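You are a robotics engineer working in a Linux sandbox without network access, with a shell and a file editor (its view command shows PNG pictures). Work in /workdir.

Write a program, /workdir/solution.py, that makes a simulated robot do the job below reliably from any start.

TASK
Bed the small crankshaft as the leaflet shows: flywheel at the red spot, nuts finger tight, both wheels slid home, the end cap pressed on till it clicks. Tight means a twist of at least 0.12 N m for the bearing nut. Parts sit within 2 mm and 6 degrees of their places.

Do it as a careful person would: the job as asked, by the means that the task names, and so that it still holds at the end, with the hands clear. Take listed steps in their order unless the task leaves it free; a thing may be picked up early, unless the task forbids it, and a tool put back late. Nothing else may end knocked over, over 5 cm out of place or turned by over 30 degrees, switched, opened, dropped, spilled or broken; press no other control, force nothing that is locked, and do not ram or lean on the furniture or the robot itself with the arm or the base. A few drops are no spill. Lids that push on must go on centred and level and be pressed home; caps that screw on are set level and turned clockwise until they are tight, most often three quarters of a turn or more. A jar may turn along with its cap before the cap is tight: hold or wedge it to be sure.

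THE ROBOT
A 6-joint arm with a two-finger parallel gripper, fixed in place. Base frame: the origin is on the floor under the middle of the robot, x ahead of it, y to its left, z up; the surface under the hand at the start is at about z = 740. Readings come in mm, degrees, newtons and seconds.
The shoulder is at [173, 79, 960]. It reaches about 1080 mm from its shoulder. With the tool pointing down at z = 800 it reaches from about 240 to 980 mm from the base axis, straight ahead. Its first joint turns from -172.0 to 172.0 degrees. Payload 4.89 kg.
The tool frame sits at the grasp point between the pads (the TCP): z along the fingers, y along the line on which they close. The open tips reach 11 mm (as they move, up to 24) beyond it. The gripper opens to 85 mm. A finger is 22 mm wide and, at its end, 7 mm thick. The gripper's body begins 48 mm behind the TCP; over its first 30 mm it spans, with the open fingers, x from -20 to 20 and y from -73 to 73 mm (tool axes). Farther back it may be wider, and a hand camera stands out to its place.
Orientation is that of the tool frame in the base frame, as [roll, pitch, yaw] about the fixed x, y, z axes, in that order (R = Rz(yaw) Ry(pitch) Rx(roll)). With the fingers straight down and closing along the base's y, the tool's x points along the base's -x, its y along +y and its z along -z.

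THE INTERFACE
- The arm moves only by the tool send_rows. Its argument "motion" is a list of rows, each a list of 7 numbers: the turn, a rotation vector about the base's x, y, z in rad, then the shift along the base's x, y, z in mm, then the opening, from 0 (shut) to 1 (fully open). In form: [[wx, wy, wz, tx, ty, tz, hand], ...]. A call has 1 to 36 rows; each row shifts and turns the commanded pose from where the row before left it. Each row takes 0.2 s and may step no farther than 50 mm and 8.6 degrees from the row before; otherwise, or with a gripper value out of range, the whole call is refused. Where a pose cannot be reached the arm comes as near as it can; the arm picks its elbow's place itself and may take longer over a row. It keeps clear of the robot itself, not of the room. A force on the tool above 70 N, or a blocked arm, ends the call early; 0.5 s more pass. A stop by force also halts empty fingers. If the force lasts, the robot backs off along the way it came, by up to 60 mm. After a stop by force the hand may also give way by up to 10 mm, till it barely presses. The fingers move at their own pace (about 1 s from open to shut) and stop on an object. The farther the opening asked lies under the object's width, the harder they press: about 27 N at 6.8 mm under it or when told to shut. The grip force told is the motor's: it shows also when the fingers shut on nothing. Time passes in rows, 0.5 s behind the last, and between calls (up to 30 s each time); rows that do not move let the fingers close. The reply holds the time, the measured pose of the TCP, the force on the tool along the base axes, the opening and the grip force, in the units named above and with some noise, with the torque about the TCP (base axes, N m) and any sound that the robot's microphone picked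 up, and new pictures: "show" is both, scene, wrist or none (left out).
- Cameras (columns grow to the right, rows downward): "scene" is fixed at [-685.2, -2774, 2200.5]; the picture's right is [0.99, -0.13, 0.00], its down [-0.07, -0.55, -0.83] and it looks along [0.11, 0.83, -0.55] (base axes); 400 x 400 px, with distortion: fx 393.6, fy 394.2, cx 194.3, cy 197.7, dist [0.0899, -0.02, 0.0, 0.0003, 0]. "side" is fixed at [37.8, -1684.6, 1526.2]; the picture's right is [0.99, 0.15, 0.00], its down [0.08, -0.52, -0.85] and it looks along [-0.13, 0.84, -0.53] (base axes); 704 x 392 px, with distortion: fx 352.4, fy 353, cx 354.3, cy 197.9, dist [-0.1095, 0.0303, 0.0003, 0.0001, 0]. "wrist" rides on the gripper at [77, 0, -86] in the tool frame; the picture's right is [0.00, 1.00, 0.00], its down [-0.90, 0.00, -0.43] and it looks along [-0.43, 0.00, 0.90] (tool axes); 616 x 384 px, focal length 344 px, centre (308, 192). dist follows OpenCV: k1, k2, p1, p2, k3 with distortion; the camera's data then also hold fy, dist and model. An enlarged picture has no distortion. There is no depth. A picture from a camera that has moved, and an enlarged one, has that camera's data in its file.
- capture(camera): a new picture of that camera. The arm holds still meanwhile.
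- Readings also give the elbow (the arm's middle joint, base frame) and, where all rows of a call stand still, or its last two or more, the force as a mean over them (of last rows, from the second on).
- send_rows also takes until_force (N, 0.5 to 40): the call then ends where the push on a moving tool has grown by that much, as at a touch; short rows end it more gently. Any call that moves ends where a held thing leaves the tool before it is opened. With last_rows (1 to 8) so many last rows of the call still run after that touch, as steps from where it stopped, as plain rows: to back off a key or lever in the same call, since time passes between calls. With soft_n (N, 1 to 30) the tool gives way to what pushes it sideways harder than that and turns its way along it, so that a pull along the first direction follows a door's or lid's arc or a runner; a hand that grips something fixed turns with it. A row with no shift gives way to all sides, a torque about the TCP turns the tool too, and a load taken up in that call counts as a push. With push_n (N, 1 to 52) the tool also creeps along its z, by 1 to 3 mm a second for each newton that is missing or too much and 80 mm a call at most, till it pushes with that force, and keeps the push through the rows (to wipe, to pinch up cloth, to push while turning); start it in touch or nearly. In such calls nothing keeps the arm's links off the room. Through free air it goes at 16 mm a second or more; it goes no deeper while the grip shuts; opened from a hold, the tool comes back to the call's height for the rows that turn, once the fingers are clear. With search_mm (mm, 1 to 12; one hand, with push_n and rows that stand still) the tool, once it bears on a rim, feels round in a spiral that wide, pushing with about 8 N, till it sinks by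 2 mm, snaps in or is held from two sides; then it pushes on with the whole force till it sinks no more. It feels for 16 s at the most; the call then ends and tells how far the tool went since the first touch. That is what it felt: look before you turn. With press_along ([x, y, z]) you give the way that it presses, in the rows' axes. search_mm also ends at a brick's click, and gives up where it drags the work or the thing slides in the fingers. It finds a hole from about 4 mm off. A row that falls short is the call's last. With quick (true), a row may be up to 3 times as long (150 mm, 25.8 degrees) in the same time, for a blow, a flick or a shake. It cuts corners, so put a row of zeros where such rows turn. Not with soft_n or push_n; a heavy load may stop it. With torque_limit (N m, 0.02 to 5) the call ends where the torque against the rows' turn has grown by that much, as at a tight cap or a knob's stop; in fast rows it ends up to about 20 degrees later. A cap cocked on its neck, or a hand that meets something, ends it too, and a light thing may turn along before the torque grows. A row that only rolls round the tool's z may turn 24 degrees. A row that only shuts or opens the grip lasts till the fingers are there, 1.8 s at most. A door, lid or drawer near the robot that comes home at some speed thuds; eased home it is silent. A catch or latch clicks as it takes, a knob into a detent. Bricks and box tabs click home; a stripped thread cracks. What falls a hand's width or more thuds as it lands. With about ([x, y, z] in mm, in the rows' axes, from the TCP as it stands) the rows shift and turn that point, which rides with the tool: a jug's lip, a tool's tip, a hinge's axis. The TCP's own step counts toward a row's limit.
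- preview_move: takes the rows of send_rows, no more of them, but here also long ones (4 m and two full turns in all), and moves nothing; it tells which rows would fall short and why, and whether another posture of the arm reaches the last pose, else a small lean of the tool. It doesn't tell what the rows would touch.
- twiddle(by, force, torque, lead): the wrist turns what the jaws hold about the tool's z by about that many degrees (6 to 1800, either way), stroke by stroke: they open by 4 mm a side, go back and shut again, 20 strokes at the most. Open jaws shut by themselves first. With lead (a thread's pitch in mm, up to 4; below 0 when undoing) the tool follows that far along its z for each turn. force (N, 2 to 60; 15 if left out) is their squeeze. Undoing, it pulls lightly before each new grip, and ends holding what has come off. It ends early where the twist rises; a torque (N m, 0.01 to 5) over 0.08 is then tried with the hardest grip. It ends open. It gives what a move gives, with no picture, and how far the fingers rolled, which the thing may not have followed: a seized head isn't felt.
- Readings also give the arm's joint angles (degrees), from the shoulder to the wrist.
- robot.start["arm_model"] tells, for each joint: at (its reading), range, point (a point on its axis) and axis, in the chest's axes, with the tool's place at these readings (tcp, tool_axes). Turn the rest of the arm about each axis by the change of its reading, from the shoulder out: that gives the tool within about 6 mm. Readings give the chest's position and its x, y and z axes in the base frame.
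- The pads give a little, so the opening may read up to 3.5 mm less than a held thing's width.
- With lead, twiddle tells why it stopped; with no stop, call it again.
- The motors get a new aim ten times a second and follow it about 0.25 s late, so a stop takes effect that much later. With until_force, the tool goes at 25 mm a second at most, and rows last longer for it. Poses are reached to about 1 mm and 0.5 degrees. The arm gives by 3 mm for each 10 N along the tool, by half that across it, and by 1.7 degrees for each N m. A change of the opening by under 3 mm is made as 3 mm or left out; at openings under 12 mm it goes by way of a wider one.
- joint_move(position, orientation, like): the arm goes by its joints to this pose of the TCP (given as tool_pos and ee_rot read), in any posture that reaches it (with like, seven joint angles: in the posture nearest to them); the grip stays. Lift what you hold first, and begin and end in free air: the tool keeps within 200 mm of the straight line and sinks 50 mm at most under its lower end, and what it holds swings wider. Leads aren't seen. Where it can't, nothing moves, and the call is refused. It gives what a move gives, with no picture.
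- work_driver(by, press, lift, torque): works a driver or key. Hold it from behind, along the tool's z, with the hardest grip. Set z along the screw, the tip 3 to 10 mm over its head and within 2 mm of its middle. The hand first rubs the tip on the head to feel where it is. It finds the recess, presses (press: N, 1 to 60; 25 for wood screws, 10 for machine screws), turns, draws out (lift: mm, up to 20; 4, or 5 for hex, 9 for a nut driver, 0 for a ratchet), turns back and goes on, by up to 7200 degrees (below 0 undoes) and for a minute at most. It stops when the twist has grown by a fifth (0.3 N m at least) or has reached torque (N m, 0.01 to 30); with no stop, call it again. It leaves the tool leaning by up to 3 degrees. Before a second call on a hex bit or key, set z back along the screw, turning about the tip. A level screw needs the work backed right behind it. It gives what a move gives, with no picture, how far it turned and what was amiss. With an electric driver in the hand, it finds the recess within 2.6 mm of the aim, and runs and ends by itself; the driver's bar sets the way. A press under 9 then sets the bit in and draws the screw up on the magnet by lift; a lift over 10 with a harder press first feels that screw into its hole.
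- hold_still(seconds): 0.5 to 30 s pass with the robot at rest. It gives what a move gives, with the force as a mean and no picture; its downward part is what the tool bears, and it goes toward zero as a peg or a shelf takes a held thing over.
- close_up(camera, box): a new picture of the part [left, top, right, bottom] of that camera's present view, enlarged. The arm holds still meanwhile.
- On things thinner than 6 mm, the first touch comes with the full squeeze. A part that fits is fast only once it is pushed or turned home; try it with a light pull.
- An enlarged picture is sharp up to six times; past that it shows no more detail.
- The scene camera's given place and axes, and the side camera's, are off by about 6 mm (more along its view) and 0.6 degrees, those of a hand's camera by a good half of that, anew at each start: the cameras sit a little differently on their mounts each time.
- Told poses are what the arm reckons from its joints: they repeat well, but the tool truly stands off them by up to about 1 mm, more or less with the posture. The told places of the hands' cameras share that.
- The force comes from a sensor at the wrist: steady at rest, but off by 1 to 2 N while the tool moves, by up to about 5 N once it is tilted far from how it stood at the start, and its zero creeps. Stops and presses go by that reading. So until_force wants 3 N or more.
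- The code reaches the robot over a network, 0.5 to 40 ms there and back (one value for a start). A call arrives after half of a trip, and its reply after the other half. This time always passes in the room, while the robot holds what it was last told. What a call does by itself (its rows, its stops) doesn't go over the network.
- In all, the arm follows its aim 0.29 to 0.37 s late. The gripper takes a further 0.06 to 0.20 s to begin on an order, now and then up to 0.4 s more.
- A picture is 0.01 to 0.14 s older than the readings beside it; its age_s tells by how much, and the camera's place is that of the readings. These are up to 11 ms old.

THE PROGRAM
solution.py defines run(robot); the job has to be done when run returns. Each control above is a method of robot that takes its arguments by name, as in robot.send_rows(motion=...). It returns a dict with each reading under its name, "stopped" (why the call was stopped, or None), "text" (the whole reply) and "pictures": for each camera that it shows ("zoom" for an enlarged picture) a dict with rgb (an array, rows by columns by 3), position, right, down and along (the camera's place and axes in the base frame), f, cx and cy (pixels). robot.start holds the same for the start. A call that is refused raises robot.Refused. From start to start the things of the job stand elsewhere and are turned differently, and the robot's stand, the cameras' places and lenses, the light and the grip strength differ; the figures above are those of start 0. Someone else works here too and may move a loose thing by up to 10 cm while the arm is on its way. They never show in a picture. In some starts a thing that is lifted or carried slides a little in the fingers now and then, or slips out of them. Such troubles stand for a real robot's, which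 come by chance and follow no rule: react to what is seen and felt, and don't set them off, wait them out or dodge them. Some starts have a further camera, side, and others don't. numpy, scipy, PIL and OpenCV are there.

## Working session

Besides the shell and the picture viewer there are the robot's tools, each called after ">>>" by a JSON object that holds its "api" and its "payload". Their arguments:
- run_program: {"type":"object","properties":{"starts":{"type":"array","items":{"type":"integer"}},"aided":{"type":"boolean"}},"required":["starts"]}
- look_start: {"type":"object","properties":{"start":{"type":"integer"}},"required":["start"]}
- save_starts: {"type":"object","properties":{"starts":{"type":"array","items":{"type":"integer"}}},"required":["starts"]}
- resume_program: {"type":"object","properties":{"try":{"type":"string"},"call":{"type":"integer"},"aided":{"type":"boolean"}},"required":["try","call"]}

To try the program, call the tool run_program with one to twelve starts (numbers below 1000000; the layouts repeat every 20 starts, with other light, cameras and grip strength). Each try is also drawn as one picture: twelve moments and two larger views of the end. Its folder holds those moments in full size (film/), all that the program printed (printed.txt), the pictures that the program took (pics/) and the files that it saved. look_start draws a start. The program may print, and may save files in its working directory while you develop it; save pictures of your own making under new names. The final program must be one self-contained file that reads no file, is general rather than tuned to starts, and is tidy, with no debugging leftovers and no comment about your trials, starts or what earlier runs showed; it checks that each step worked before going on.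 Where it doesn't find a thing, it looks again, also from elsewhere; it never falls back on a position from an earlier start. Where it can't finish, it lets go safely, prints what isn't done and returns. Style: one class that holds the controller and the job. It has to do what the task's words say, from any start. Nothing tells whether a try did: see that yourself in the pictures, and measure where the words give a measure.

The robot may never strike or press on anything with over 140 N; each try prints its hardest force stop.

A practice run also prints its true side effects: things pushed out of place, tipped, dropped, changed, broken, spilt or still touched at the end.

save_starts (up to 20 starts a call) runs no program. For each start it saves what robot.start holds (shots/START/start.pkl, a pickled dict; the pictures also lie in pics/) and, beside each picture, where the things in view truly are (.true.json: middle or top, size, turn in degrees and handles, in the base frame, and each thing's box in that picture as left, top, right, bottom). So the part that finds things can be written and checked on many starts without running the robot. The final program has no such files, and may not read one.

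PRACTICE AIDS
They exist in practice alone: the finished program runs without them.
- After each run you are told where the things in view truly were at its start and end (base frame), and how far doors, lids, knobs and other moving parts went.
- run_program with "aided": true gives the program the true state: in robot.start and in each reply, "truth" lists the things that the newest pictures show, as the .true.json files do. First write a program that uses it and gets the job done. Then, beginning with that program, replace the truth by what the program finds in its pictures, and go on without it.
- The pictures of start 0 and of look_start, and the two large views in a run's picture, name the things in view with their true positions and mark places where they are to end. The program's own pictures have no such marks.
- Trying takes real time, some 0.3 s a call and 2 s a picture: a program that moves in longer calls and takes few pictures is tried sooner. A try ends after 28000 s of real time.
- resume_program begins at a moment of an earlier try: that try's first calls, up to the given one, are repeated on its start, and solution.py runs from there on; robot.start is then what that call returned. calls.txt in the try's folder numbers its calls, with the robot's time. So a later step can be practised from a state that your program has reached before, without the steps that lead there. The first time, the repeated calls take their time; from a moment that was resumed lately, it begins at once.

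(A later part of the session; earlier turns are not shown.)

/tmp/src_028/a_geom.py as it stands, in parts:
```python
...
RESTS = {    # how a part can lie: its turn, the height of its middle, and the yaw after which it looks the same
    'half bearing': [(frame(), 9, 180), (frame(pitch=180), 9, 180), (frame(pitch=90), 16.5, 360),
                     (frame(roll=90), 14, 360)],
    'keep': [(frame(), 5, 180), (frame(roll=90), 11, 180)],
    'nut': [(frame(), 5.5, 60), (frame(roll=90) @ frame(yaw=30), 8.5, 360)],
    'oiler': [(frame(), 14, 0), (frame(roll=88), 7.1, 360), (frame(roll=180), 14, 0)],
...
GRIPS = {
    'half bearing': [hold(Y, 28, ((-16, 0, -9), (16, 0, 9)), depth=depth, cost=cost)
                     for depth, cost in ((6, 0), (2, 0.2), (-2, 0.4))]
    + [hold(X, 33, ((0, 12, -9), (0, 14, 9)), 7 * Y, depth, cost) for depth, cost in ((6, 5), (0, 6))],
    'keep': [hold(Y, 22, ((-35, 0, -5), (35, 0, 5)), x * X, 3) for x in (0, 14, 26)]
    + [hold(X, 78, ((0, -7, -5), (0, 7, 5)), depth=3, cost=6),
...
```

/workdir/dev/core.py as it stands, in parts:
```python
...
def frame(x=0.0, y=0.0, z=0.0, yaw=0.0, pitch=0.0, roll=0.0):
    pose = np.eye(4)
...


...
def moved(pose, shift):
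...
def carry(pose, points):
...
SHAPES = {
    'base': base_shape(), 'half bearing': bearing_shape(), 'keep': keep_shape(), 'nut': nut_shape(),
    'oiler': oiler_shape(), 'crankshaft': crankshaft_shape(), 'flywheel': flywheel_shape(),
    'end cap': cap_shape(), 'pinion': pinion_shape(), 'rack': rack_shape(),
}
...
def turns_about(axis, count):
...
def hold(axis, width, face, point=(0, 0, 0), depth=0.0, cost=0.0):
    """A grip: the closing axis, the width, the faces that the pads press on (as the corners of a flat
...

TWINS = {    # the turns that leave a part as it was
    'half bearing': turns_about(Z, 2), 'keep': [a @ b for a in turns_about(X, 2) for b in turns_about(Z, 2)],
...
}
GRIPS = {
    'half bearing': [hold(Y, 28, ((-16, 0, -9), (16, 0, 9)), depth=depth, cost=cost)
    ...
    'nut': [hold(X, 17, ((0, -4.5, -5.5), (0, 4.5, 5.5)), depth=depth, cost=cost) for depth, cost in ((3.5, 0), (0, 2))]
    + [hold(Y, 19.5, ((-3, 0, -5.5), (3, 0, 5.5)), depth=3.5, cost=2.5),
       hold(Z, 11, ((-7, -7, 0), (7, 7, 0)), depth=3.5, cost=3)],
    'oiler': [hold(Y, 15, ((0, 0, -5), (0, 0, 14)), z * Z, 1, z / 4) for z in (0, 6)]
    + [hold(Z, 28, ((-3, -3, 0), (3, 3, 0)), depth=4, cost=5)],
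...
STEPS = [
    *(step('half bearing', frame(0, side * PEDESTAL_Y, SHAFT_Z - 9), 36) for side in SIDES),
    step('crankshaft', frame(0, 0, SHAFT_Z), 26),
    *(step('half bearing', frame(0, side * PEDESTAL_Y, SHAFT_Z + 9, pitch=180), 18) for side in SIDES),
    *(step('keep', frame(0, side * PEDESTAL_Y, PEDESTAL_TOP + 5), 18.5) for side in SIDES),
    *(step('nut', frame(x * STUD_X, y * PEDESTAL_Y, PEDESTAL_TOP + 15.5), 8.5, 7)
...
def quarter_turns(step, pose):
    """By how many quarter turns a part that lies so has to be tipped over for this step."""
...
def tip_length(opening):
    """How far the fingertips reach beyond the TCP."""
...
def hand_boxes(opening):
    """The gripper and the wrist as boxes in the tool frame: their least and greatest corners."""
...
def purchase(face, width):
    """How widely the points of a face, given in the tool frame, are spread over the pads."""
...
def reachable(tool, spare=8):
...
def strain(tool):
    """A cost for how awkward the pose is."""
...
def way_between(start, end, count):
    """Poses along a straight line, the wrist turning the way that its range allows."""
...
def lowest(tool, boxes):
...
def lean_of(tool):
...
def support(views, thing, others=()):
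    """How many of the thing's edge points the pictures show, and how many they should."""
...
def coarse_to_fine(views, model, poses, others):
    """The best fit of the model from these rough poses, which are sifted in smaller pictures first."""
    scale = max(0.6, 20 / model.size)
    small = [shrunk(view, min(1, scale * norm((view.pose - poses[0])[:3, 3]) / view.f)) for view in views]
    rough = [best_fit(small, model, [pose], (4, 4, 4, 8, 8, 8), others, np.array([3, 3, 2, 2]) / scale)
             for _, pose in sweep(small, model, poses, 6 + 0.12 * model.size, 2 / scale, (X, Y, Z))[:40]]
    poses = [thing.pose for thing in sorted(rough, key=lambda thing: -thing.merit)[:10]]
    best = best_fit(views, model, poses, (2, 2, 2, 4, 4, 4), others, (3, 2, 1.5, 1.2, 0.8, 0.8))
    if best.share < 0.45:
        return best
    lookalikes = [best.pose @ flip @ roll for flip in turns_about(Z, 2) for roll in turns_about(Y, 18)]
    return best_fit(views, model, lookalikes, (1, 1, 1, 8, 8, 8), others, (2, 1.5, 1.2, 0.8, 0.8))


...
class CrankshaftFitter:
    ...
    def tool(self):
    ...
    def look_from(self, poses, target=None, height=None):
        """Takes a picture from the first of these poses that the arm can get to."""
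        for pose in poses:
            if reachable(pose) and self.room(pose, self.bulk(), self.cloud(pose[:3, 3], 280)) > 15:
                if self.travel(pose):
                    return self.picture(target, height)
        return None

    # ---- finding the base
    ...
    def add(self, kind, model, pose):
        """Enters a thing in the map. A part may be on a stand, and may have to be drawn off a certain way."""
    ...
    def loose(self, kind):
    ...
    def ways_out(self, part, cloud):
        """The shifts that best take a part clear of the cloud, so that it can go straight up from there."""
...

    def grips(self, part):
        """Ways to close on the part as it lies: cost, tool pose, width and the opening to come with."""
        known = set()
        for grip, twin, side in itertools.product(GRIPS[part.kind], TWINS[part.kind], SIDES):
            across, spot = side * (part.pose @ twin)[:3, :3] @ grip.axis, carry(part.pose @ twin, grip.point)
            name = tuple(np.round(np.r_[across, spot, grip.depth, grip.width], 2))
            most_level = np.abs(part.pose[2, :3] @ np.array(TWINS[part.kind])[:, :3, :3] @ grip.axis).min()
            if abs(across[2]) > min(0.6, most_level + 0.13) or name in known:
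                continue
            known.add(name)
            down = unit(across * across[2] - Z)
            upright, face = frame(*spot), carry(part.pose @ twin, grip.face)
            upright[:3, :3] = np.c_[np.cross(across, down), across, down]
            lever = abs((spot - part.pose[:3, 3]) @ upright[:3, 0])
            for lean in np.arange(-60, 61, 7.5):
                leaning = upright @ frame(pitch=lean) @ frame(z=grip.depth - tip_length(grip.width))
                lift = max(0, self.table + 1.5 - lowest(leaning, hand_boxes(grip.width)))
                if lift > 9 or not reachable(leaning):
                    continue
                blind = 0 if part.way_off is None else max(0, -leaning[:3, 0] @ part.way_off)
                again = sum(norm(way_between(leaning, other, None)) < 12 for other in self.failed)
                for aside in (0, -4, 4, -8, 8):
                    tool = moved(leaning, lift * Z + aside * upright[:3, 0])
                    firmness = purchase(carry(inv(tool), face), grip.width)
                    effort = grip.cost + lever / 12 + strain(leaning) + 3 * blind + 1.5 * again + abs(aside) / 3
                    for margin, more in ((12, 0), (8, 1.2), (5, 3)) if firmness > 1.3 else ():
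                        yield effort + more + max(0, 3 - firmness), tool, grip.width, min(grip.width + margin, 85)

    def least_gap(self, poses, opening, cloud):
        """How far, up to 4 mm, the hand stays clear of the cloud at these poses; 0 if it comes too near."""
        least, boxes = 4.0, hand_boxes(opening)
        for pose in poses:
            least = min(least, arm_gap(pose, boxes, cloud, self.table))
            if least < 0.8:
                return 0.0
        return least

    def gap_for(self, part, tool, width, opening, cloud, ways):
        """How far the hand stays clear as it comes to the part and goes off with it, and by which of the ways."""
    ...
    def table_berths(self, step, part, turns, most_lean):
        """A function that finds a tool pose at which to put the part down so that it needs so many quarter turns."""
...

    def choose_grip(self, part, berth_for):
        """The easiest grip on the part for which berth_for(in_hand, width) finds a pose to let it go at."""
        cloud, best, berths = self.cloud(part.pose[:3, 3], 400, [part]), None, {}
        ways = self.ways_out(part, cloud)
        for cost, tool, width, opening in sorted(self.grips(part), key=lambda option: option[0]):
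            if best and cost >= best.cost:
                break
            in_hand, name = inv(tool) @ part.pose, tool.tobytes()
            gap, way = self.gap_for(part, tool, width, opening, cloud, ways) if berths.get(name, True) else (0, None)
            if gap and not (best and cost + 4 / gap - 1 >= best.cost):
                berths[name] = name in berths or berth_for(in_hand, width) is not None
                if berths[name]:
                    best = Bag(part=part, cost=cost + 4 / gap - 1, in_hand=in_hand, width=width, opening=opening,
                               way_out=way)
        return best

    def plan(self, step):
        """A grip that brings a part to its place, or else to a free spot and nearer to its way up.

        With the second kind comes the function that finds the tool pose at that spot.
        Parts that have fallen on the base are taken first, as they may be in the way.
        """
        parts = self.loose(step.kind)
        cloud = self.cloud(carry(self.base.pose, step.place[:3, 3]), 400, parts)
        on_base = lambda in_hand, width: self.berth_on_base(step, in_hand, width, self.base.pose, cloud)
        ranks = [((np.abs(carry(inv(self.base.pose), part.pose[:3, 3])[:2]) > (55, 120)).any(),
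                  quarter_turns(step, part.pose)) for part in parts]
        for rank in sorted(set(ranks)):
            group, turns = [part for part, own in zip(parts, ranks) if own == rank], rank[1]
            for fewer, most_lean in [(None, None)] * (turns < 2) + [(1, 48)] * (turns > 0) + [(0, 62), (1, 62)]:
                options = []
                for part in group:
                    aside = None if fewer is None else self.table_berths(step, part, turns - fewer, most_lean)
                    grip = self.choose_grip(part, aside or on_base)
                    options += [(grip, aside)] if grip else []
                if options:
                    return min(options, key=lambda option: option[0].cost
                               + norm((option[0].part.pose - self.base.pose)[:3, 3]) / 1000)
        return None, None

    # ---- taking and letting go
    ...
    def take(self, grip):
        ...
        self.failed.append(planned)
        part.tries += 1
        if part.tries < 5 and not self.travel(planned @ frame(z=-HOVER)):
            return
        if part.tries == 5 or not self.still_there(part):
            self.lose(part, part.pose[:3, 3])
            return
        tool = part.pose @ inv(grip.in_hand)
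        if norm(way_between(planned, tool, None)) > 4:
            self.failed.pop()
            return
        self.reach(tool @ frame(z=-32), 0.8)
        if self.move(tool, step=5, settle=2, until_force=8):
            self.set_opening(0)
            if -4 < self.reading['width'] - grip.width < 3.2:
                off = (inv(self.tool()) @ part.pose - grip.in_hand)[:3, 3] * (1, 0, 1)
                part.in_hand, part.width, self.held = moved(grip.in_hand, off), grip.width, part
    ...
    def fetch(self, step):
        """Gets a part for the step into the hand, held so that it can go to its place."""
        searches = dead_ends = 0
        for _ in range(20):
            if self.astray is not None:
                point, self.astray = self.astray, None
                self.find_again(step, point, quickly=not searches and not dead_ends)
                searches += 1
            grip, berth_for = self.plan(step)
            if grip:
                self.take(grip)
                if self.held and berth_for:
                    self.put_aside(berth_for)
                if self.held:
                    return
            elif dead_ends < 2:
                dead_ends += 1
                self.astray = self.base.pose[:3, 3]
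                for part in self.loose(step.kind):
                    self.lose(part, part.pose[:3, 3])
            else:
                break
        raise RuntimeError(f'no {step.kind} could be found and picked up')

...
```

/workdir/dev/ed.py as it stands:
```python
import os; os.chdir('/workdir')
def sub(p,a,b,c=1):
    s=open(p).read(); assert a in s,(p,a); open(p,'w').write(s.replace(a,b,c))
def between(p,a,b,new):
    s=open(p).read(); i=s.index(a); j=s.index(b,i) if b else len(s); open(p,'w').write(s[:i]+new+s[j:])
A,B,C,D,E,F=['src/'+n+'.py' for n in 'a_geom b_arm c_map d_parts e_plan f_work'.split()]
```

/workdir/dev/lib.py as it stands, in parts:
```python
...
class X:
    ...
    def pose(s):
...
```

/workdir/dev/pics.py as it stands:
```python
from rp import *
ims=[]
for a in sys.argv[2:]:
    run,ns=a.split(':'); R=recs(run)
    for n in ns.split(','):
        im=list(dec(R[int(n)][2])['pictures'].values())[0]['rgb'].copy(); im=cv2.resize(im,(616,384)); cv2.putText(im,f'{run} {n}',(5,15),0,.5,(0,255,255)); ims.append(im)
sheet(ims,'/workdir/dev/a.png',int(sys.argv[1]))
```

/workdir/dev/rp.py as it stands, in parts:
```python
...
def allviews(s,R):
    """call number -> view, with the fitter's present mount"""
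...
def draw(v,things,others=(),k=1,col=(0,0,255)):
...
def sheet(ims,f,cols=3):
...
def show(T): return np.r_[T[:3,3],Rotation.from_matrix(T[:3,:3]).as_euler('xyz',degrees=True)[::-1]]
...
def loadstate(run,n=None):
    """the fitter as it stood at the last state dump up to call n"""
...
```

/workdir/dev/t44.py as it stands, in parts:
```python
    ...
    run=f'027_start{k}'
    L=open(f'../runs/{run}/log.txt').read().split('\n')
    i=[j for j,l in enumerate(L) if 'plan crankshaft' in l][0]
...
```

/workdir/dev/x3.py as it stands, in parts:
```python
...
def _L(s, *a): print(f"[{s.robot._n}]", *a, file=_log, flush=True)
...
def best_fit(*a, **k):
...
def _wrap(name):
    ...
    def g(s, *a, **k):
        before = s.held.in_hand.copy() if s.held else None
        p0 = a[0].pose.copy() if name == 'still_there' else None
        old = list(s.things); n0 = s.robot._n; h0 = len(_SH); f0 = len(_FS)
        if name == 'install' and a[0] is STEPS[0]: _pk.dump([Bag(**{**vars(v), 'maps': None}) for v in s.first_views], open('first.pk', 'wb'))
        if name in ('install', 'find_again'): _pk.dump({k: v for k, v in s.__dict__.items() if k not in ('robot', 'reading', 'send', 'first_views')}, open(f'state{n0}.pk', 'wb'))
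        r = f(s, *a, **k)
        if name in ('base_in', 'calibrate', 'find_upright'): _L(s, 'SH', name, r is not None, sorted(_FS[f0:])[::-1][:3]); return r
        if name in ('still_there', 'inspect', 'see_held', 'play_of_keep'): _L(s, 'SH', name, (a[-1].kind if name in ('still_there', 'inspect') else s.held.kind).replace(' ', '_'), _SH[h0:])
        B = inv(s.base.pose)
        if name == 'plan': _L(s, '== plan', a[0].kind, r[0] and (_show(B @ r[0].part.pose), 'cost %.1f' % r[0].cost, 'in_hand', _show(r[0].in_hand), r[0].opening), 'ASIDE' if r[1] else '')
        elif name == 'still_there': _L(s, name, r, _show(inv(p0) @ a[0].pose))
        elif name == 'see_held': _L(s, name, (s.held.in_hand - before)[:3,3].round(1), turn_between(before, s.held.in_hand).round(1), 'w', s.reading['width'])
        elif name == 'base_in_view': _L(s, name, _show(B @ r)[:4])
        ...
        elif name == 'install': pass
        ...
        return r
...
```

```bash
cd /workdir; grep -v "search_space \[\]\|map_parts \[\]\|SH " runs/028_start129/log.txt | awk -F'[][]' '$2>700 && $2<1090' | grep -v "keep" | cut -c1-230 | grep -E "plan|lose|search_|novel|map_parts" | tail -22; grep -h "map_parts" runs/028_start129/log.txt | head -1 | cut -c1-1100;  grep -h -B3 -A3 "lose nut" runs/028_start128/log.txt | head -30 | cut -c1-200; cd dev; python pics.py 3 028_start125:161,164,167 028_start129:451,454,459 028_start128:509,512,515 2>&1 | tail -3
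```

```text
[766] novelties [([-44.0, 322.0, 27.0], 590), ([-21.0, 0.0, 49.0], 808), ([102.0, -8.0, 44.0], 227), ([100.0, 37.0, 80.0], 11)]
[797] novelties [([-45.0, 322.0, 27.0], 586), ([-21.0, -1.0, 50.0], 827), ([79.0, 33.0, 108.0], 12), ([90.0, -528.0, 31.0], 11), ([102.0, -9.0, 41.0], 230), ([103.0, 38.0, 52.0], 60)]
[827] novelties [([-44.0, 323.0, 26.0], 573), ([-20.0, 0.0, 50.0], 809), ([102.0, -9.0, 43.0], 349), ([106.0, 40.0, 28.0], 21)]
[857] novelties [([-45.0, 322.0, 27.0], 582), ([-20.0, 1.0, 50.0], 854), ([102.0, -0.0, 44.0], 296)]
[882] map_parts [('unkn', [-18.8, 304.4, 0.0, 45.2, -0.0, -0.0]), ('unkn', [-64.1, 349.0, 0.0, 45.2, -0.0, -0.0])]
[882] search_table [('unkn', [-18.8, 304.4, 0.0, 45.2, -0.0, -0.0]), ('unkn', [-64.1, 349.0, 0.0, 45.2, -0.0, -0.0])]
[907] novelties [([-44.0, 322.0, 27.0], 573), ([-21.0, -1.0, 51.0], 876), ([103.0, -7.0, 41.0], 219)]
[961] == plan nut ([182.3, 102.7, 5.7, 83.7, -0.0, -0.0], 'cost 0.0', 'in_hand', [0.0, 0.0, 20.5, 90.0, 0.0, 180.0], 29) 
[984] == plan nut ([177.2, -39.7, 5.6, 59.1, -0.0, -0.0], 'cost 0.1', 'in_hand', [0.0, -0.0, 20.5, 90.0, 0.0, 180.0], 29) 
[1007] == plan nut ([66.8, 264.5, 5.6, 44.8, -0.0, -0.0], 'cost 0.0', 'in_hand', [0.0, 0.0, 20.5, 150.0, -0.0, -180.0], 29) 
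[1029] == plan nut None 
[1029] !! lose nut [ 109. -215.    5.] not held
[1048] novelties [([-21.0, -2.0, 50.0], 863), ([109.0, -215.0, 13.0], 142), ([102.0, -11.0, 44.0], 220), ([100.0, 36.0, 84.0], 10), ([108.0, 39.0, 34.0], 14)]
[1055] search_space [('nut', [108.7, -215.2, 4.9, 51.9, -0.6, -0.2])]
[1055] search_table [('nut', [108.7, -215.2, 4.9, 51.9, -0.6, -0.2])]
[1055] == plan nut None 
[1055] !! lose nut [ 109. -215.    5.] not held
[1075] novelties [([-20.0, -1.0, 52.0], 843), ([109.0, -215.0, 13.0], 139), ([102.0, -11.0, 44.0], 204), ([100.0, 34.0, 85.0], 13), ([104.0, 40.0, 28.0], 17)]
[1082] search_space [('nut', [108.7, -215.4, 5.0, 52.1, -0.0, 179.1])]
[1082] search_table [('nut', [108.7, -215.4, 5.0, 52.1, -0.0, 179.1])]
[1082] == plan nut None 
[1082] == plan oiler ([-138.4, 119.5, 13.9, 45.2, -0.0, -0.0], 'cost 0.0', 'in_hand', [0.0, -0.0, 23.1, 135.0, 0.0, 180.0], 27) 
[66] map_parts [('half', [191.6, 345.0, 8.7, -139.2, 0.0, 0.0]), ('half', [66.8, 346.4, 8.7, 134.2, 0.0, -0.0]), ('keep', [51.0, 440.9, 4.1, 107.1, -0.0, -0.0]), ('keep', [-15.5, 472.3, 4.2, 96.5, -0.0, -0.0]), ('half', [118.1, 200.4, 8.2, 15.5, -0.0, -180.0]), ('nut', [82.0, 136.6, 5.7, 71.0, -0.0, -0.0]), ('nut', [182.3, 102.7, 5.7, 83.7, -0.0, -0.0]), ('nut', [177.2, -39.7, 5.6, 59.1, -0.0, -0.0]), ('nut', [108.6, -215.2, 5.4, 53.3, -0.0, -0.0]), ('oile', [-68.1, 56.2, 14.1, 45.2, -0.0, -0.0]), ('half', [-82.1, 158.2, 8.6, 0.3, -0.0, -180.0]), ('oile', [-138.4, 119.5, 13.9, 45.2, -0.0, -0.0])]
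[298] SH still_there nut [1.0, 1.0]
[298] still_there True [0.2, 0.2, 0.0, -0.0, -0.0, -0.0]
[302] take None   [207.4, 30.2, 80.7]
[305] !! lose nut [ 30. -30. 161.] DROP
[306] offer False
[312] map_parts []
[330] novelties [([-24.0, 0.0, 55.0], 1525), ([104.0, -6.0, 29.0], 58), ([106.0, 37.0, 38.0], 18), ([114.0, 2.0, 79.0], 10), ([136.0, 7.0, 16.0], 39)]
--
[401] take None   [111.2, -262.1, 69.6]
[403] SH see_held nut [0.92, 0.92, 0.92, 0.95]
[403] see_held [ 2.9  0.1 -3.4] [ 0. -0.  0.] w 17.2
[409] !! lose nut [-188. -176.   -0.] not held
[409] set_down None   [-199.9, -213.6, 63.4]
[409] put_aside None   [-199.9, -213.6, 63.4]
[417] map_parts [('nut', [-188.6, -175.5, 5.7, 42.1, -0.0, -0.0]), ('unkn', [-365.3, -191.3, -0.0, 0.0, -0.0, -0.0]), ('unkn', [-358.6, 47.4, -0.0, 0.0, -0.0, -0.0])]
--
[439] inspect short 0.2 [27.0, -50.0, 108.7, 48.2, -0.2, -1.0]
[439] tighten 0.0   [-7.6, -28.1, 207.9]
[439] == plan nut None 
[439] !! lose nut [132.  10.  10.] not held
[458] novelties [([-24.0, 2.0, 54.0], 1415), ([82.0, -33.0, 109.0], 25), ([105.0, -13.0, 26.0], 87), ([108.0, 36.0, 43.0], 16), ([137.0, 10.0, 13.0], 21)]
[466] search_space [('nut', [105.9, -46.9, 50.2, 3.8, -39.0, 78.9])]
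[466] search_space []
    im=list(dec(R[int(n)][2])['pictures'].values())[0]['rgb'].copy(); im=cv2.resize(im,(616,384)); cv2.putText(im,f'{run} {n}',(5,15),0,.5,(0,255,255)); ims.append(im)
       ~~~~~~~~~~~~~~~~~~~~~~~~~~~~~~~~~~~~~~~~~~~~^^^
IndexError: list index out of range
```

```bash
cd /workdir/dev; cat > /tmp/p.py <<'E'
s=open('pics.py').read()
s=s.replace("    for n in ns.split(','):\n","    for n in ns.split(','):\n        n=next(k for k in range(int(n),0,-1) if R[k][2]['pictures'])\n")
open('pics.py','w').write(s)
E
python /tmp/p.py; python pics.py 3 028_start125:161,164,167 028_start129:451,454,459 028_start128:512,515 028_start129:1082
```

```text
(no output)
```

View /workdir/dev/a.png

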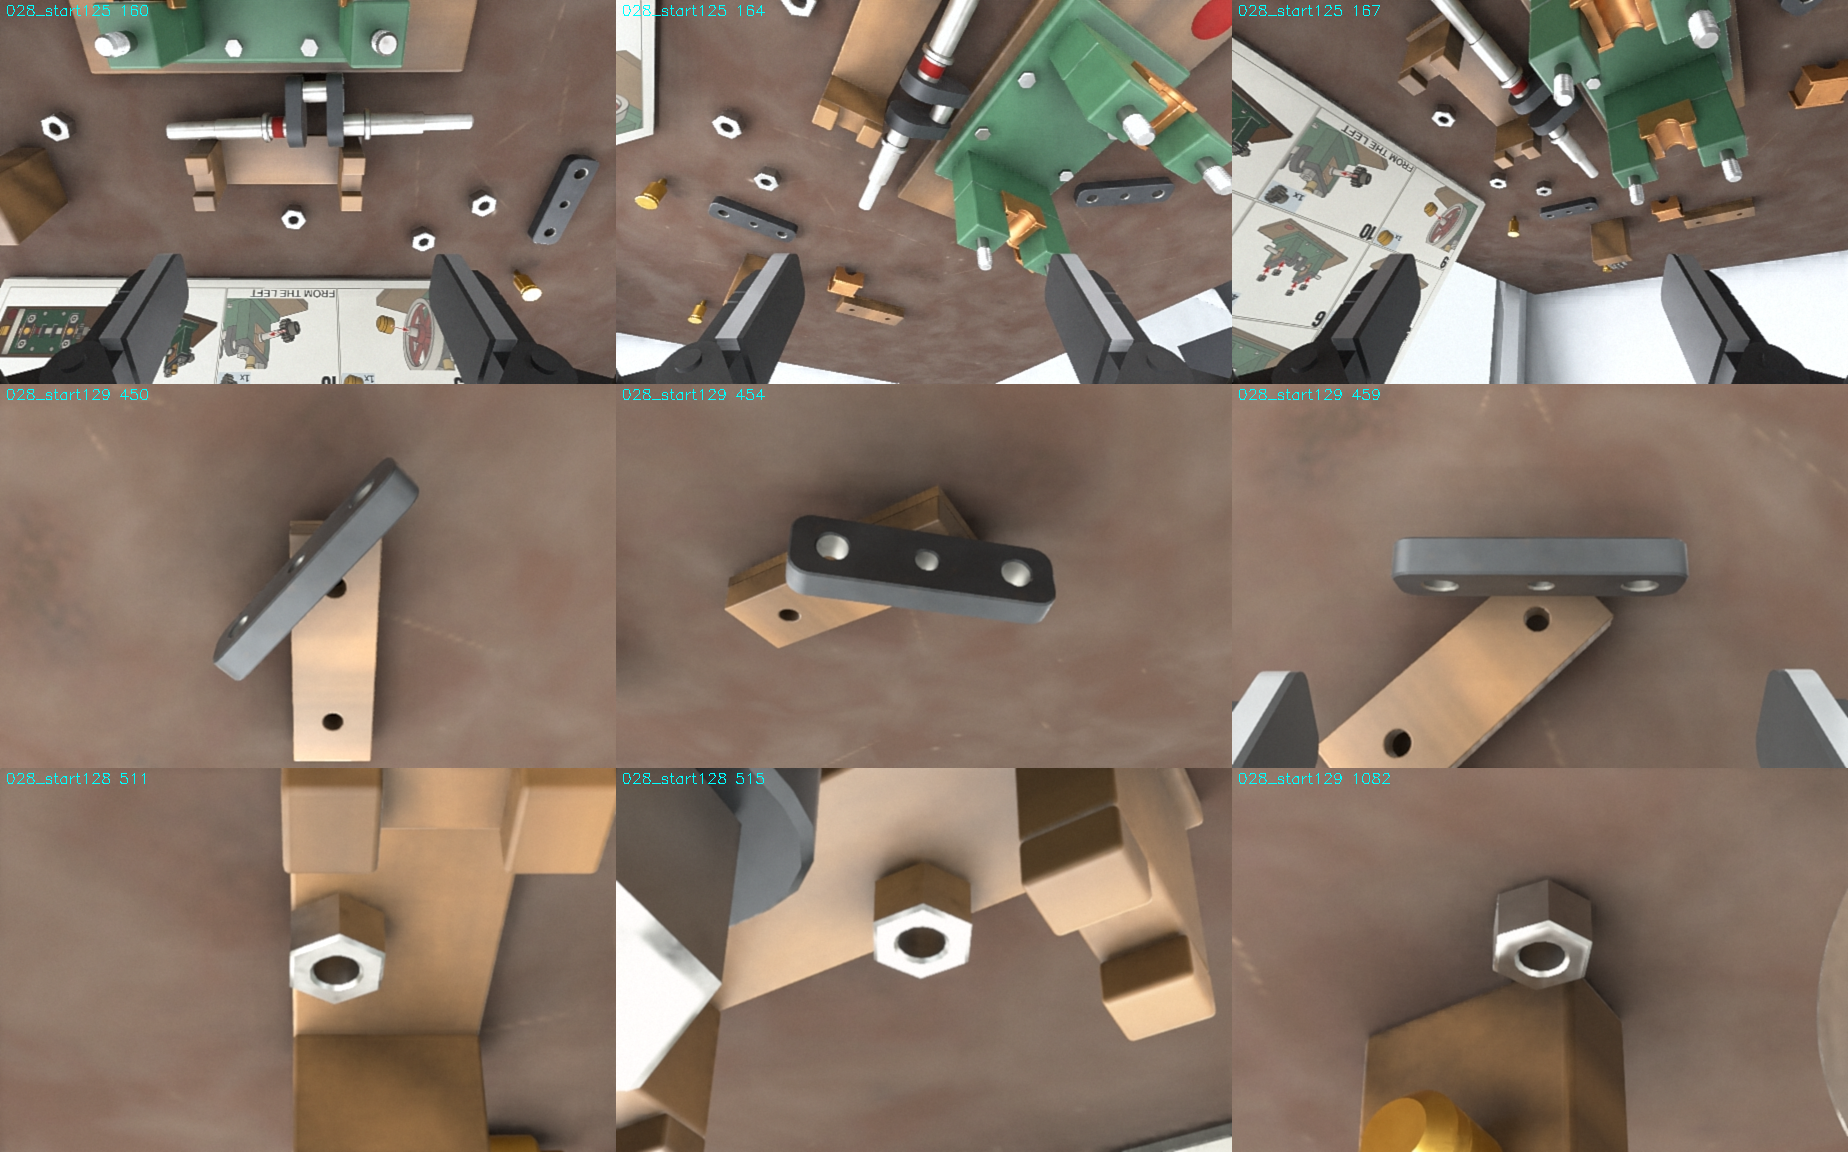

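```bash
cd /workdir/dev; cat > t45.py <<'E'
exec(open('rp.py').read())
def case(run,n,kind,p6):
    s=loadstate(run,n); B=s.base.pose
    s.things=[t for t in s.things if t.kind!=kind or t.fitted]
    part=s.add(kind,SHAPES[kind],B@frame(*p6))
    step=[x for x in STEPS if x.kind==kind][sum(t.fitted and t.kind==kind for t in s.things)]
    s.failed=[]
    return s,part,step
CASES={'nutstand':('028_start129',1055,'nut',(108.7,-215.2,4.9,51.9,-0.6,-0.2)),
 'nutfloor':('028_start128',515,'nut',(131.6,10,9.8,148.9,1.1,178.9)),
 'crank':('028_start125',224,'crankshaft',(87.1,26.0,21.7,17.3,67.2,14.7)),
 'crank11':('028_start125',224,'crankshaft',(76.6,-2.6,13.6,0,-84.8,0)),
 'crank17':('028_start125',224,'crankshaft',(88,-0.2,14,0,84.8,0)),
}
if __name__=='__main__':
  for name in sys.argv[1:]:
    s,part,step=case(*CASES[name]); Bi=inv(s.base.pose)
    print('==',name,[(t.kind,show(Bi@t.pose)[:4].round(1).tolist()) for t in s.things if norm((t.pose-part.pose)[:2,3])<110 and t is not part])
    cloud=s.cloud(part.pose[:3,3],400,[part]); ways=s.ways_out(part,cloud); print('ways',[(Bi[:3,:3]@w).round().tolist() for w in ways])
    G=sorted(s.grips(part),key=lambda o:o[0]); ok=[(c,t,w,o,*s.gap_for(part,t,w,o,cloud,ways)) for c,t,w,o in G]
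    good=[x for x in ok if x[4]]; print(len(G),'grips',len(good),'free', 'qt',quarter_turns(step,part.pose))
    for c,t,w,o,g,way in good[:5]: print('  ',round(c,1),w,o,round(g,1),'lean',round(lean_of(t)),show(inv(t)@part.pose).round(1))
    t0=time.time(); g,a=s.plan(step); print('plan',g and (g.cost,g.width,g.opening,show(g.in_hand).round()),bool(a),round(time.time()-t0))
E
python t45.py nutstand nutfloor crank crank11 crank17; grep -h "plan nut" ../runs/026_start109/log.txt | cut -c1-170
```

```text
== nutstand [('flywheel', [5.3, -225.2, 61.3, 0.3]), ('stand', [5.3, -225.2, 61.3, 0.3]), ('end cap', [135.5, -213.1, 44.0, 0.1]), ('stand', [135.5, -213.1, 44.0, 0.1])]
ways [[-0.0, -0.0, 55.0]]
2640 grips 0 free qt 0
plan None False 32
== nutfloor [('leaflet', [239.8, 0.3, 0.0, -0.3]), ('stand', [120.3, -0.1, 43.6, -0.0]), ('oiler', [83.6, 96.2, 7.0, 87.1])]
ways [[-0.0, 0.0, 55.0]]
3351 grips 357 free qt 2
   2.1 17 29 4.0 lean 0 [ 0.   0.  24.  30.  -1.3 -0.8]
   2.3 17 29 3.8 lean 2 [  0.    0.   24.  -30.   -0.3   0.2]
   2.5 17 29 3.2 lean 1 [ 0.   0.  24.  90.   0.  -1.1]
   2.6 17 29 3.2 lean 1 [  0.   -0.   24.  -90.    0.   -1.1]
   2.6 17 29 2.9 lean 8 [-0.   0.  24.  30.3 -7.8 -4.5]
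plan None False 59
== crank [('base', [-0.0, 0.0, 0.0, 0.0]), ('stand', [120.5, -0.1, 43.9, -0.2]), ('nut', [169.7, 8.5, 5.7, 22.5]), ('half bearing', [-0.0, 50.0, 66.0, -0.4])]
ways [[-0.0, 0.0, 55.0]]
795 grips 0 free qt 0
plan None False 24
== crank11 [('base', [-0.0, 0.0, 0.0, 0.0]), ('stand', [120.5, -0.1, 43.9, -0.2]), ('nut', [169.7, 8.5, 5.7, 22.5]), ('half bearing', [-0.0, 50.0, 66.0, -0.4]), ('half bearing', [0.0, -50.0, 65.7, 0.2])]
ways [[-0.0, 0.0, 55.0], [-25.0, 25.0, 42.0], [-25.0, -25.0, 42.0]]
660 grips 0 free qt 0
plan None False 28
== crank17 [('base', [-0.0, 0.0, 0.0, 0.0]), ('stand', [120.5, -0.1, 43.9, -0.2]), ('nut', [169.7, 8.5, 5.7, 22.5]), ('half bearing', [-0.0, 50.0, 66.0, -0.4]), ('half bearing', [0.0, -50.0, 65.7, 0.2])]
ways [[-0.0, 0.0, 55.0]]
720 grips 0 free qt 0
plan None False 30
[221] == plan nut ([183.0, 101.3, 5.7, 83.8, -0.0, -0.0], 'cost 0.0', 'in_hand', [0.0, 0.0, 20.5, 90.0, 0.0, 180.0], 29) 
[243] == plan nut ([83.1, 135.8, 5.6, 70.9, -0.0, -0.0], 'cost 0.1', 'in_hand', [0.0, 0.0, 20.5, 90.0, 0.0, 180.0], 29) 
[266] == plan nut ([177.5, -41.0, 5.5, 59.0, -0.0, -0.0], 'cost 0.1', 'in_hand', [-0.0, 0.0, 20.5, 90.0, 0.0, -180.0], 29) 
[289] == plan nut ([107.8, -215.8, 5.4, 53.0, -0.0, -0.0], 'cost 9.9', 'in_hand', [7.9, -0.0, 25.1, -30.2, -6.5, -176.2], 29) ASIDE
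[307] == plan nut ([-164.0, -176.0, 5.5, 179.9, 0.0, 0.0], 'cost 0.0', 'in_hand', [0.0, 0.0, 20.5, -30.0, 0.0, 180.0], 29) 
```

```bash
cd /workdir/dev; python - <<'E'
exec(open('rp.py').read())
print(SHAPES['nut'].corners[::2]); print([ (g.axis,g.width) for g in GRIPS['nut']]); print(RESTS['nut'][1][0].round(2))
print([m[0].round(2) for m in SHAPES['nut'].mirrors])
E
grep -n "def nut_shape" -A10 ../src/a_geom.py; grep -n "'nut':" ../src/a_geom.py; grep -n "def nut_shape" -A10 /tmp/src_026/a_geom.py;  grep -n "'nut':" /tmp/src_026/a_geom.py; grep -h "SH see_held nut" ../runs/028*/log.txt | head -8;  grep -h -A1 "SH see_held nut" ../runs/028*/log.txt | grep -o "w [0-9.]*" | sort | uniq -c
```

```text
[[ 9.8   0.   -5.5 ]
 [ 4.9   8.49 -5.5 ]
 [-4.9   8.49 -5.5 ]
 [-9.8   0.   -5.5 ]
 [-4.9  -8.49 -5.5 ]
 [ 4.9  -8.49 -5.5 ]]
[(array([1., 0., 0.]), 17), (array([1., 0., 0.]), 17), (array([0., 1., 0.]), 19.5), (array([0., 0., 1.]), 11)]
[[ 0.87 -0.5   0.    0.  ]
 [ 0.    0.   -1.    0.  ]
 [ 0.5   0.87  0.    0.  ]
 [ 0.    0.    0.    1.  ]]
[array([0., 0., 1.]), array([ 0., -0., -1.]), array([ 0., -1.,  0.]), array([ 0.87, -0.5 ,  0.  ]), array([0.87, 0.5 , 0.  ]), array([0., 1., 0.]), array([-0.87,  0.5 ,  0.  ]), array([-0.87, -0.5 ,  0.  ])]
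222:def nut_shape(chamfer=0.0):
223-    """Two flats face along y. The chamfers count as part of the ends unless they are in shade."""
224-    corners = polygon((0, 0, 0), 9.8, 2, 6)[:, :2]
225-    end = np.vstack([outline(corners * (1 - chamfer / 8.5), 5.5), ring((0, 0, 5.5), 4.45 + 0.7 * chamfer)])
226-    flat = outline([(-4.9, -4.7), (4.9, -4.7), (4.9, 4.7), (-4.9, 4.7)], 8.5, trim=0.5)
227-    faces = [(frame(roll=roll), end) for roll in (0, 180)] + [(frame(yaw=60 * k, roll=90), flat) for k in range(6)]
228-    return shape([np.array([(*c, z) for c in corners for z in (-5.5, 5.5)])],
229-                 mirrors=[(turn[:3, 2], carry(turn, marks.reshape(-1, 3)).reshape(-1, 6)) for turn, marks in faces])
230-
231-
232-def oiler_shape():
322:    'base': base_shape(), 'half bearing': bearing_shape(), 'keep': keep_shape(), 'nut': nut_shape(),
326:HELD_SHAPES = {**SHAPES, 'nut': nut_shape(0.5)}
338:    'nut': [(frame(), 5.5, 60), (frame(roll=90) @ frame(yaw=30), 8.5, 360)],
360:    'nut': turns_about(Z, 6), 'oiler': turns_about(Z, 24), 'crankshaft': [frame()],
371:    'nut': [hold(X, 17, ((0, -4.5, -5.5), (0, 4.5, 5.5)), depth=depth, cost=cost) for depth, cost in ((3.5, 0), (0, 2))]
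393:               most_lean={'nut': 3, 'half bearing': 25, 'keep': 32}.get(kind, 48))
222:def nut_shape(chamfer=0.0):
223-    """Two flats face along y. The chamfers count as part of the faces unless they are in shade."""
224-    corners = polygon((0, 0, 0), 9.8, 2, 6)[:, :2]
225-    edges = [uprights(corners, -5.5, 5.5)]
226-    for z in (-5.5, 5.5):
227-        edges += [outline(corners * (1 - chamfer / 8.5), z), ring((0, 0, z), 4.45 + 0.7 * chamfer)]
228-    return shape([np.array([(*c, z) for c in corners for z in (-5.5, 5.5)])], edges, mirrors=True)
229-
230-
231-def oiler_shape():
232-    """Stem down."""
316:    'base': base_shape(), 'half bearing': bearing_shape(), 'keep': keep_shape(), 'nut': nut_shape(),
320:HELD_SHAPES = {**SHAPES, 'nut': nut_shape(0.5)}
331:    'nut': [(frame(), 5.5, 60), (frame(roll=90) @ frame(yaw=30), 8.5, 360)],
353:    'nut': turns_about(Z, 6), 'oiler': turns_about(Z, 24), 'crankshaft': [frame()],
364:    'nut': [hold(X, 17, ((0, -4.5, -5.5), (0, 4.5, 5.5)), depth=depth, cost=cost) for depth, cost in ((3.5, 0), (0, 2))]
385:               most_lean={'nut': 3, 'half bearing': 25, 'keep': 32}.get(kind, 48))
[357] SH see_held nut [1.0, 1.0, 1.0, 1.0]
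[378] SH see_held nut [1.0, 1.0, 1.0, 1.0]
[403] SH see_held nut [1.0, 1.0, 1.0, 1.0]
[424] SH see_held nut [0.79, 0.79, 0.79, 0.87]
[443] SH see_held nut [1.0, 1.0, 1.0, 1.0]
[313] SH see_held nut [0.97, 0.97, 0.97, 0.97]
[336] SH see_held nut [0.97, 0.97, 0.97, 0.97]
[359] SH see_held nut [1.0, 1.0, 1.0, 1.0]
      4 w 16.6
      3 w 16.7
     19 w 16.8
      1 w 17.1
      1 w 17.2
      1 w 17.3
      1 w 19.5
      1 w 19.7
```

```bash
cd /workdir/dev; grep -h -A7 "plan nut" ../runs/027_start112/log.txt | head -8 | cut -c1-170; python - <<'E'
exec(open('rp.py').read())
import re
run='027_start112'; L=open(f'../runs/{run}/log.txt').read().split('\n')
i=[j for j,l in enumerate(L) if 'plan nut' in l][0]; ns=[int(l[1:l.index(']')]) for l in L[i:i+4]]
s=loadstate(run,ns[0]); V=allviews(s,s.f.R[:ns[3]+1])
g,a=s.plan(STEPS[7]); print(show(g.in_hand),g.width)
v=V[ns[1]]; w=V[ns[3]]
sheet([draw(v,[g.part]),draw(w,[Bag(shape=SHAPES['nut'],pose=w.tool@g.in_hand)])],'a.png',2)
E
```

```text
[227] == plan nut ([177.2, 48.8, 5.6, 80.2, -0.0, -0.0], 'cost 0.0', 'in_hand', [-0.0, -0.0, 20.5, 90.0, 0.0, 180.0], 29) 
[230] still_there True [-0.1, 0.0, 0.0, -0.3, 0.0, -0.0]
[234] take None   [177.2, 48.7, 80.9]
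[238] see_held [-0.   0.  -0.5] [ 0.  -0.1  0. ] w 16.6
[239] base_in_view [-0.4, 0.1, -0.2, 0.1]
[239] offer [-27.5, -49.9, 135.4, 150.1, -0.1, 180.0]
[243] slide_on True off [-0.2  0.4  1.2] F [ 2.  1. -3.] calls 4 stopped in row 3: the force on the tool changed by
[249] base_in_view [0.4, -0.2, 0.2, -0.0]
[ -0.    -0.    20.51  90.     0.   180.  ] 17
```

View /workdir/dev/a.png

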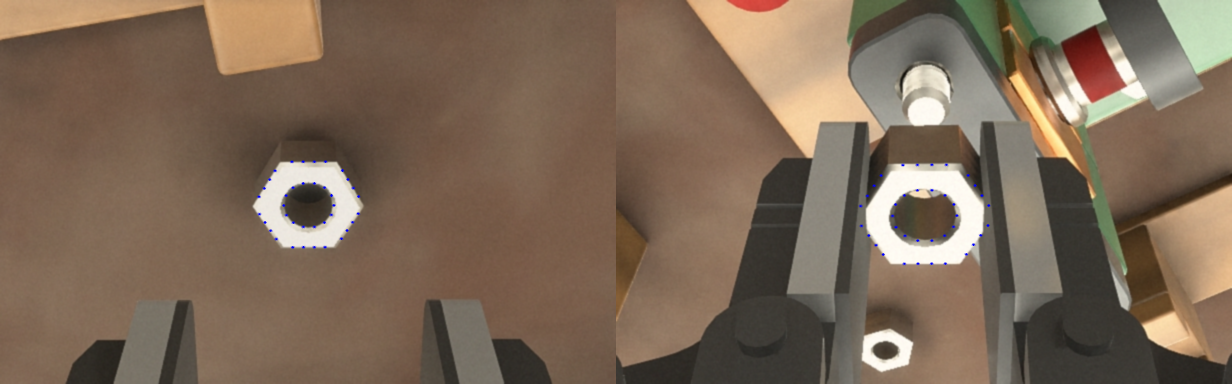

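```bash
cd /workdir/dev; cat > /tmp/e.py <<'E'
exec(open('ed.py').read())
between(A,"TWINS = {","GRIPS = {",'''def flipped(turns, axis):
    return [flip @ turn for flip in turns_about(axis, 2) for turn in turns]


TWINS = {    # the turns that leave a part as it was
    'half bearing': turns_about(Z, 2), 'keep': flipped(turns_about(Z, 2), X), 'nut': flipped(turns_about(Z, 6), X),
    'oiler': turns_about(Z, 24), 'crankshaft': [frame()], 'flywheel': flipped(turns_about(Y, 24), Z),
    'end cap': turns_about(Y, 24), 'pinion': turns_about(Y, 24),
}
''')
sub(A,'''    + [hold(Y, 19.5, ((-3, 0, -5.5), (3, 0, 5.5)), depth=3.5, cost=2.5),
''','''    + [hold(Y, 19.5, ((-3, 0, -5.5), (3, 0, 5.5)), depth=3.5, cost=2.5),
       hold(frame(yaw=75)[:3, 0], 18.5, ((-3, 0, -5.5), (3, 0, 5.5)), depth=3.5, cost=4),
''')
sub(A,"[best.pose @ flip @ roll for flip in turns_about(Z, 2) for roll in turns_about(Y, 18)]","[best.pose @ turn for turn in flipped(turns_about(Y, 18), Z)]")
sub(E,'''    def grips(self, part):
        """Ways to close on the part as it lies: cost, tool pose, width and the opening to come with."""
        known = set()
''','''    def grips(self, part, dice=None):
        """Ways to close on the part as it lies: cost, tool pose, width and the opening to come with.

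        With dice they are varied at random, and shallower, to find one that fits into a tight spot.
        """
        known = set()
''')
between(E,"            for lean in np.arange(-60, 61, 7.5):","    def least_gap",'''            for lean, aside in itertools.product(np.arange(-60, 61, 7.5), (0, -4, 4, -8, 8)):
                more_lean, more_aside, shallower = dice.uniform((-4, -2, 0), (4, 2, 8)) if dice else (0, 0, 0)
                leaning = (upright @ frame(x=aside + more_aside, pitch=lean + more_lean)
                           @ frame(z=grip.depth - shallower - tip_length(grip.width)))
                lift = max(0, self.table + 1.5 - lowest(leaning, boxes))
                tool = moved(leaning, lift * Z)
                firmness = purchase(carry(inv(tool), face), grip.width)
                if lift > 9 or firmness < 1.3 or not reachable(tool):
                    continue
                blind = 0 if part.way_off is None else max(0, -tool[:3, 0] @ part.way_off)
                again = sum(norm(way_between(tool, other, None)) < 12 for other in self.failed)
                effort = (grip.cost + lever / 12 + strain(tool) + 3 * blind + 1.5 * again + abs(aside) / 3
                          + max(0, 3 - firmness))
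                for margin, more in ((12, 0), (8, 1.2), (5, 3)):
                    yield effort + more, tool, grip.width, min(grip.width + margin, 85)

''')
sub(E,"            lever = abs((spot - part.pose[:3, 3]) @ upright[:3, 0])\n","            lever, boxes = abs((spot - part.pose[:3, 3]) @ upright[:3, 0]), hand_boxes(grip.width)\n")
between(E,"    def choose_grip(self, part, berth_for):","        parts = self.loose(step.kind)",'''    def grip_chooser(self, part, dice):
        """A function that gives the easiest grip on the part for which berth_for finds a pose to let it go at."""
        cloud = self.cloud(part.pose[:3, 3], 400, [part])
        ways, gaps = self.ways_out(part, cloud), {}
        grips = sorted((grip for _ in range(3 if dice else 1) for grip in self.grips(part, dice)),
                       key=lambda grip: grip[0])

        def choose(berth_for):
            best, berths = None, {}
            for k, (cost, tool, width, opening) in enumerate(grips):
                if best and cost >= best.cost:
                    break
                in_hand, name = inv(tool) @ part.pose, tool.tobytes()
                if k not in gaps and berths.get(name, True):
                    gaps[k] = self.gap_for(part, tool, width, opening, cloud, ways)
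                gap, way = gaps.get(k, (0, None))
                if gap and not (best and cost + 4 / gap - 1 >= best.cost):
                    if name not in berths:
                        berths[name] = berth_for(in_hand, width) is not None
                    if berths[name]:
                        best = Bag(part=part, cost=cost + 4 / gap - 1, in_hand=in_hand, width=width,
                                   opening=opening, way_out=way)
            return best
        return choose

    def plan(self, step, dice=None):
        """A grip that brings a part to its place, or else to a free spot and nearer to its way up.

        With the second kind comes the function that finds the tool pose at that spot.
        Parts that have fallen on the base are taken first, as they may be in the way.
        """
''')
between(E,"            group, turns = [part for","                if options:",'''            group = [(part, self.grip_chooser(part, dice)) for part, own in zip(parts, ranks) if own == rank]
            turns = rank[1]
            for fewer, most_lean in [(None, None)] * (turns < 2) + [(1, 48)] * (turns > 0) + [(0, 62), (1, 62)]:
                options = []
                for part, choose in group:
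                    aside = None if fewer is None else self.table_berths(step, part, turns - fewer, most_lean)
                    grip = choose(aside or on_base)
                    options += [(grip, aside)] if grip else []
''')
E
python /tmp/e.py; cat > t46.py <<'E'
exec(open('t45.py').read().split("if __name__")[0])
for name in sys.argv[1:]:
  for trial in range(3):
    s,part,step=case(*CASES[name]); Bi=inv(s.base.pose); rng=np.random.default_rng(trial)
    if trial: part.pose=moved(part.pose,rng.normal(size=3)*(.7,.7,0))
    for dice in (None,rng):
        t0=time.time(); g,a=s.plan(step,dice); print(name,trial,bool(dice),g and (round(g.cost,1),g.width,g.opening,'lean %.0f'%lean_of(part.pose@inv(g.in_hand)),show(g.in_hand).round().tolist()),'ASIDE' if a else '',round(time.time()-t0),flush=True)
        if g: break
E
(python t46.py nutstand nutfloor > o0.txt &  python t46.py crank crank11 crank17 > o1.txt; wait); cat o0.txt o1.txt
```

```text
nutstand 0 False (np.float64(7.9), 18.5, 30.5, 'lean 8', [-8.0, 0.0, 23.0, 165.0, -7.0, -178.0]) ASIDE 20
nutstand 1 False (np.float64(7.9), 18.5, 30.5, 'lean 8', [-8.0, 0.0, 23.0, 165.0, -7.0, -178.0]) ASIDE 20
nutstand 2 False (np.float64(7.9), 18.5, 30.5, 'lean 8', [-8.0, 0.0, 23.0, 165.0, -7.0, -178.0]) ASIDE 21
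nutfloor 0 False (np.float64(2.1), 17, 29, 'lean 0', [0.0, 0.0, 24.0, 30.0, -1.0, -1.0])  1
nutfloor 1 False (np.float64(2.2), 17, 29, 'lean 0', [0.0, 0.0, 24.0, 30.0, -1.0, -1.0])  1
nutfloor 2 False (np.float64(2.1), 17, 29, 'lean 0', [0.0, 0.0, 24.0, 30.0, -1.0, -1.0])  1
crank 0 False None  9
crank 0 True (np.float64(10.6), 36, 48, 'lean 6', [22.0, 0.0, 13.0, -0.0, -69.0, 180.0])  25
crank 1 False None  9
crank 1 True None  29
crank 2 False None  8
crank 2 True (np.float64(7.7), 36, 48, 'lean 6', [-22.0, 0.0, 13.0, 180.0, -69.0, 180.0])  11
crank11 0 False None  9
crank11 0 True (np.float64(4.3), 48, 60, 'lean 5', [-0.0, 10.0, 19.0, -0.0, 90.0, -90.0])  2
crank11 1 False None  10
crank11 1 True (np.float64(4.1), 48, 60, 'lean 6', [-2.0, 10.0, 20.0, -0.0, 87.0, -90.0])  2
crank11 2 False None  9
crank11 2 True (np.float64(3.9), 48, 60, 'lean 6', [-1.0, -10.0, 20.0, -180.0, 88.0, -90.0])  1
crank17 0 False None  10
crank17 0 True (np.float64(9.7), 36, 48, 'lean 21', [-25.0, -0.0, 11.0, 180.0, -64.0, 180.0])  23
crank17 1 False None  9
crank17 1 True (np.float64(6.3), 36, 48, 'lean 3', [-20.0, 0.0, 18.0, 180.0, -81.0, 180.0])  7
crank17 2 False None  10
crank17 2 True (np.float64(6.6), 36, 48, 'lean 6', [-19.0, 0.0, 22.0, 0.0, -90.0, -0.0])  8
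```

```bash
cd /workdir/dev; cat > /tmp/e.py <<'E'
exec(open('ed.py').read())
sub(E,'''                                   opening=opening, way_out=way)''','''                                   opening=opening, gap=gap, way_out=way)''')
sub(F,"        if norm(way_between(planned, tool, None)) > 4:","        if norm(way_between(planned, tool, None)) > min(4, grip.gap + 1):")
sub(F,'''        searches = dead_ends = 0
''','''        searches, dead_ends, dice = 0, 0, np.random.default_rng(0)
''')
sub(F,'''            grip, berth_for = self.plan(step)
''','''            grip, berth_for = self.plan(step) or self.plan(step, dice) or (None, None)
''')
sub(F,"elif dead_ends < 2:","elif dead_ends < 3:")
sub(E,"        return None, None\n","        return None\n")
for f in ('dev/x3.py','dev/x36.py'):
    sub(f,"if name == 'plan': _L(s, '== plan', a[0].kind, r[0] and","if name == 'plan': _L(s, '== plan', a[0].kind, r and")
    sub(f,"'ASIDE' if r[1] else '')","'ASIDE' if r and r[1] else '', 'DICE' if len(a) > 1 else '')")
E
python /tmp/e.py; cat > t47.py <<'E'
exec(open('rp.py').read())
run='028_start129'; s=loadstate(run,454); V=allviews(s,s.f.R[:460]); ks=sorted(V)[-4:]; print(ks); views=[V[k] for k in ks[:3]]
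B=s.base.pose; Bi=inv(B); others=[t for t in s.things if t.kind!='unknown']
print([(t.kind,show(Bi@t.pose).round(1)) for t in s.things if t.kind=='rack'])
ims=[]
for p in (B@frame(-43.0, 324.3, 25.7, -42.1, 0.3, 104.3),B@frame(-43.0, 324.3, 26, -42.1, 0, 90)):
    t=best_fit(views,SHAPES['keep'],[p],(2,2,2,4,4,4),others,(3,2,1.5,1.2,.8,.8)); print(show(Bi@t.pose),t.merit,t.share,[support([v],t,others) for v in views+[V[ks[3]]]])
    ims+=[draw(v,[t],others) for v in views+[V[ks[3]]]]
sheet([cv2.resize(i,None,fx=.75,fy=.75) for i in ims],'a.png',4)
E
python t47.py
```

```text
[450, 452, 454, 459]
[('rack', array([-11.8, 329.1,  14.5,   0. ,  -0. ,   0. ]))]
[-42.81 324.52  24.53 -41.37   2.76 104.43] 120.39999999999999 0.7346278317152104 [(np.int64(97), 108), (np.int64(87), 109), (np.int64(43), 92), (np.int64(25), 96)]
[-43.75 323.14  24.72 -43.18  -0.33  95.9 ] 44.5 0.6387832699619772 [(np.int64(42), 77), (np.int64(55), 89), (np.int64(71), 97), (np.int64(38), 96)]
```

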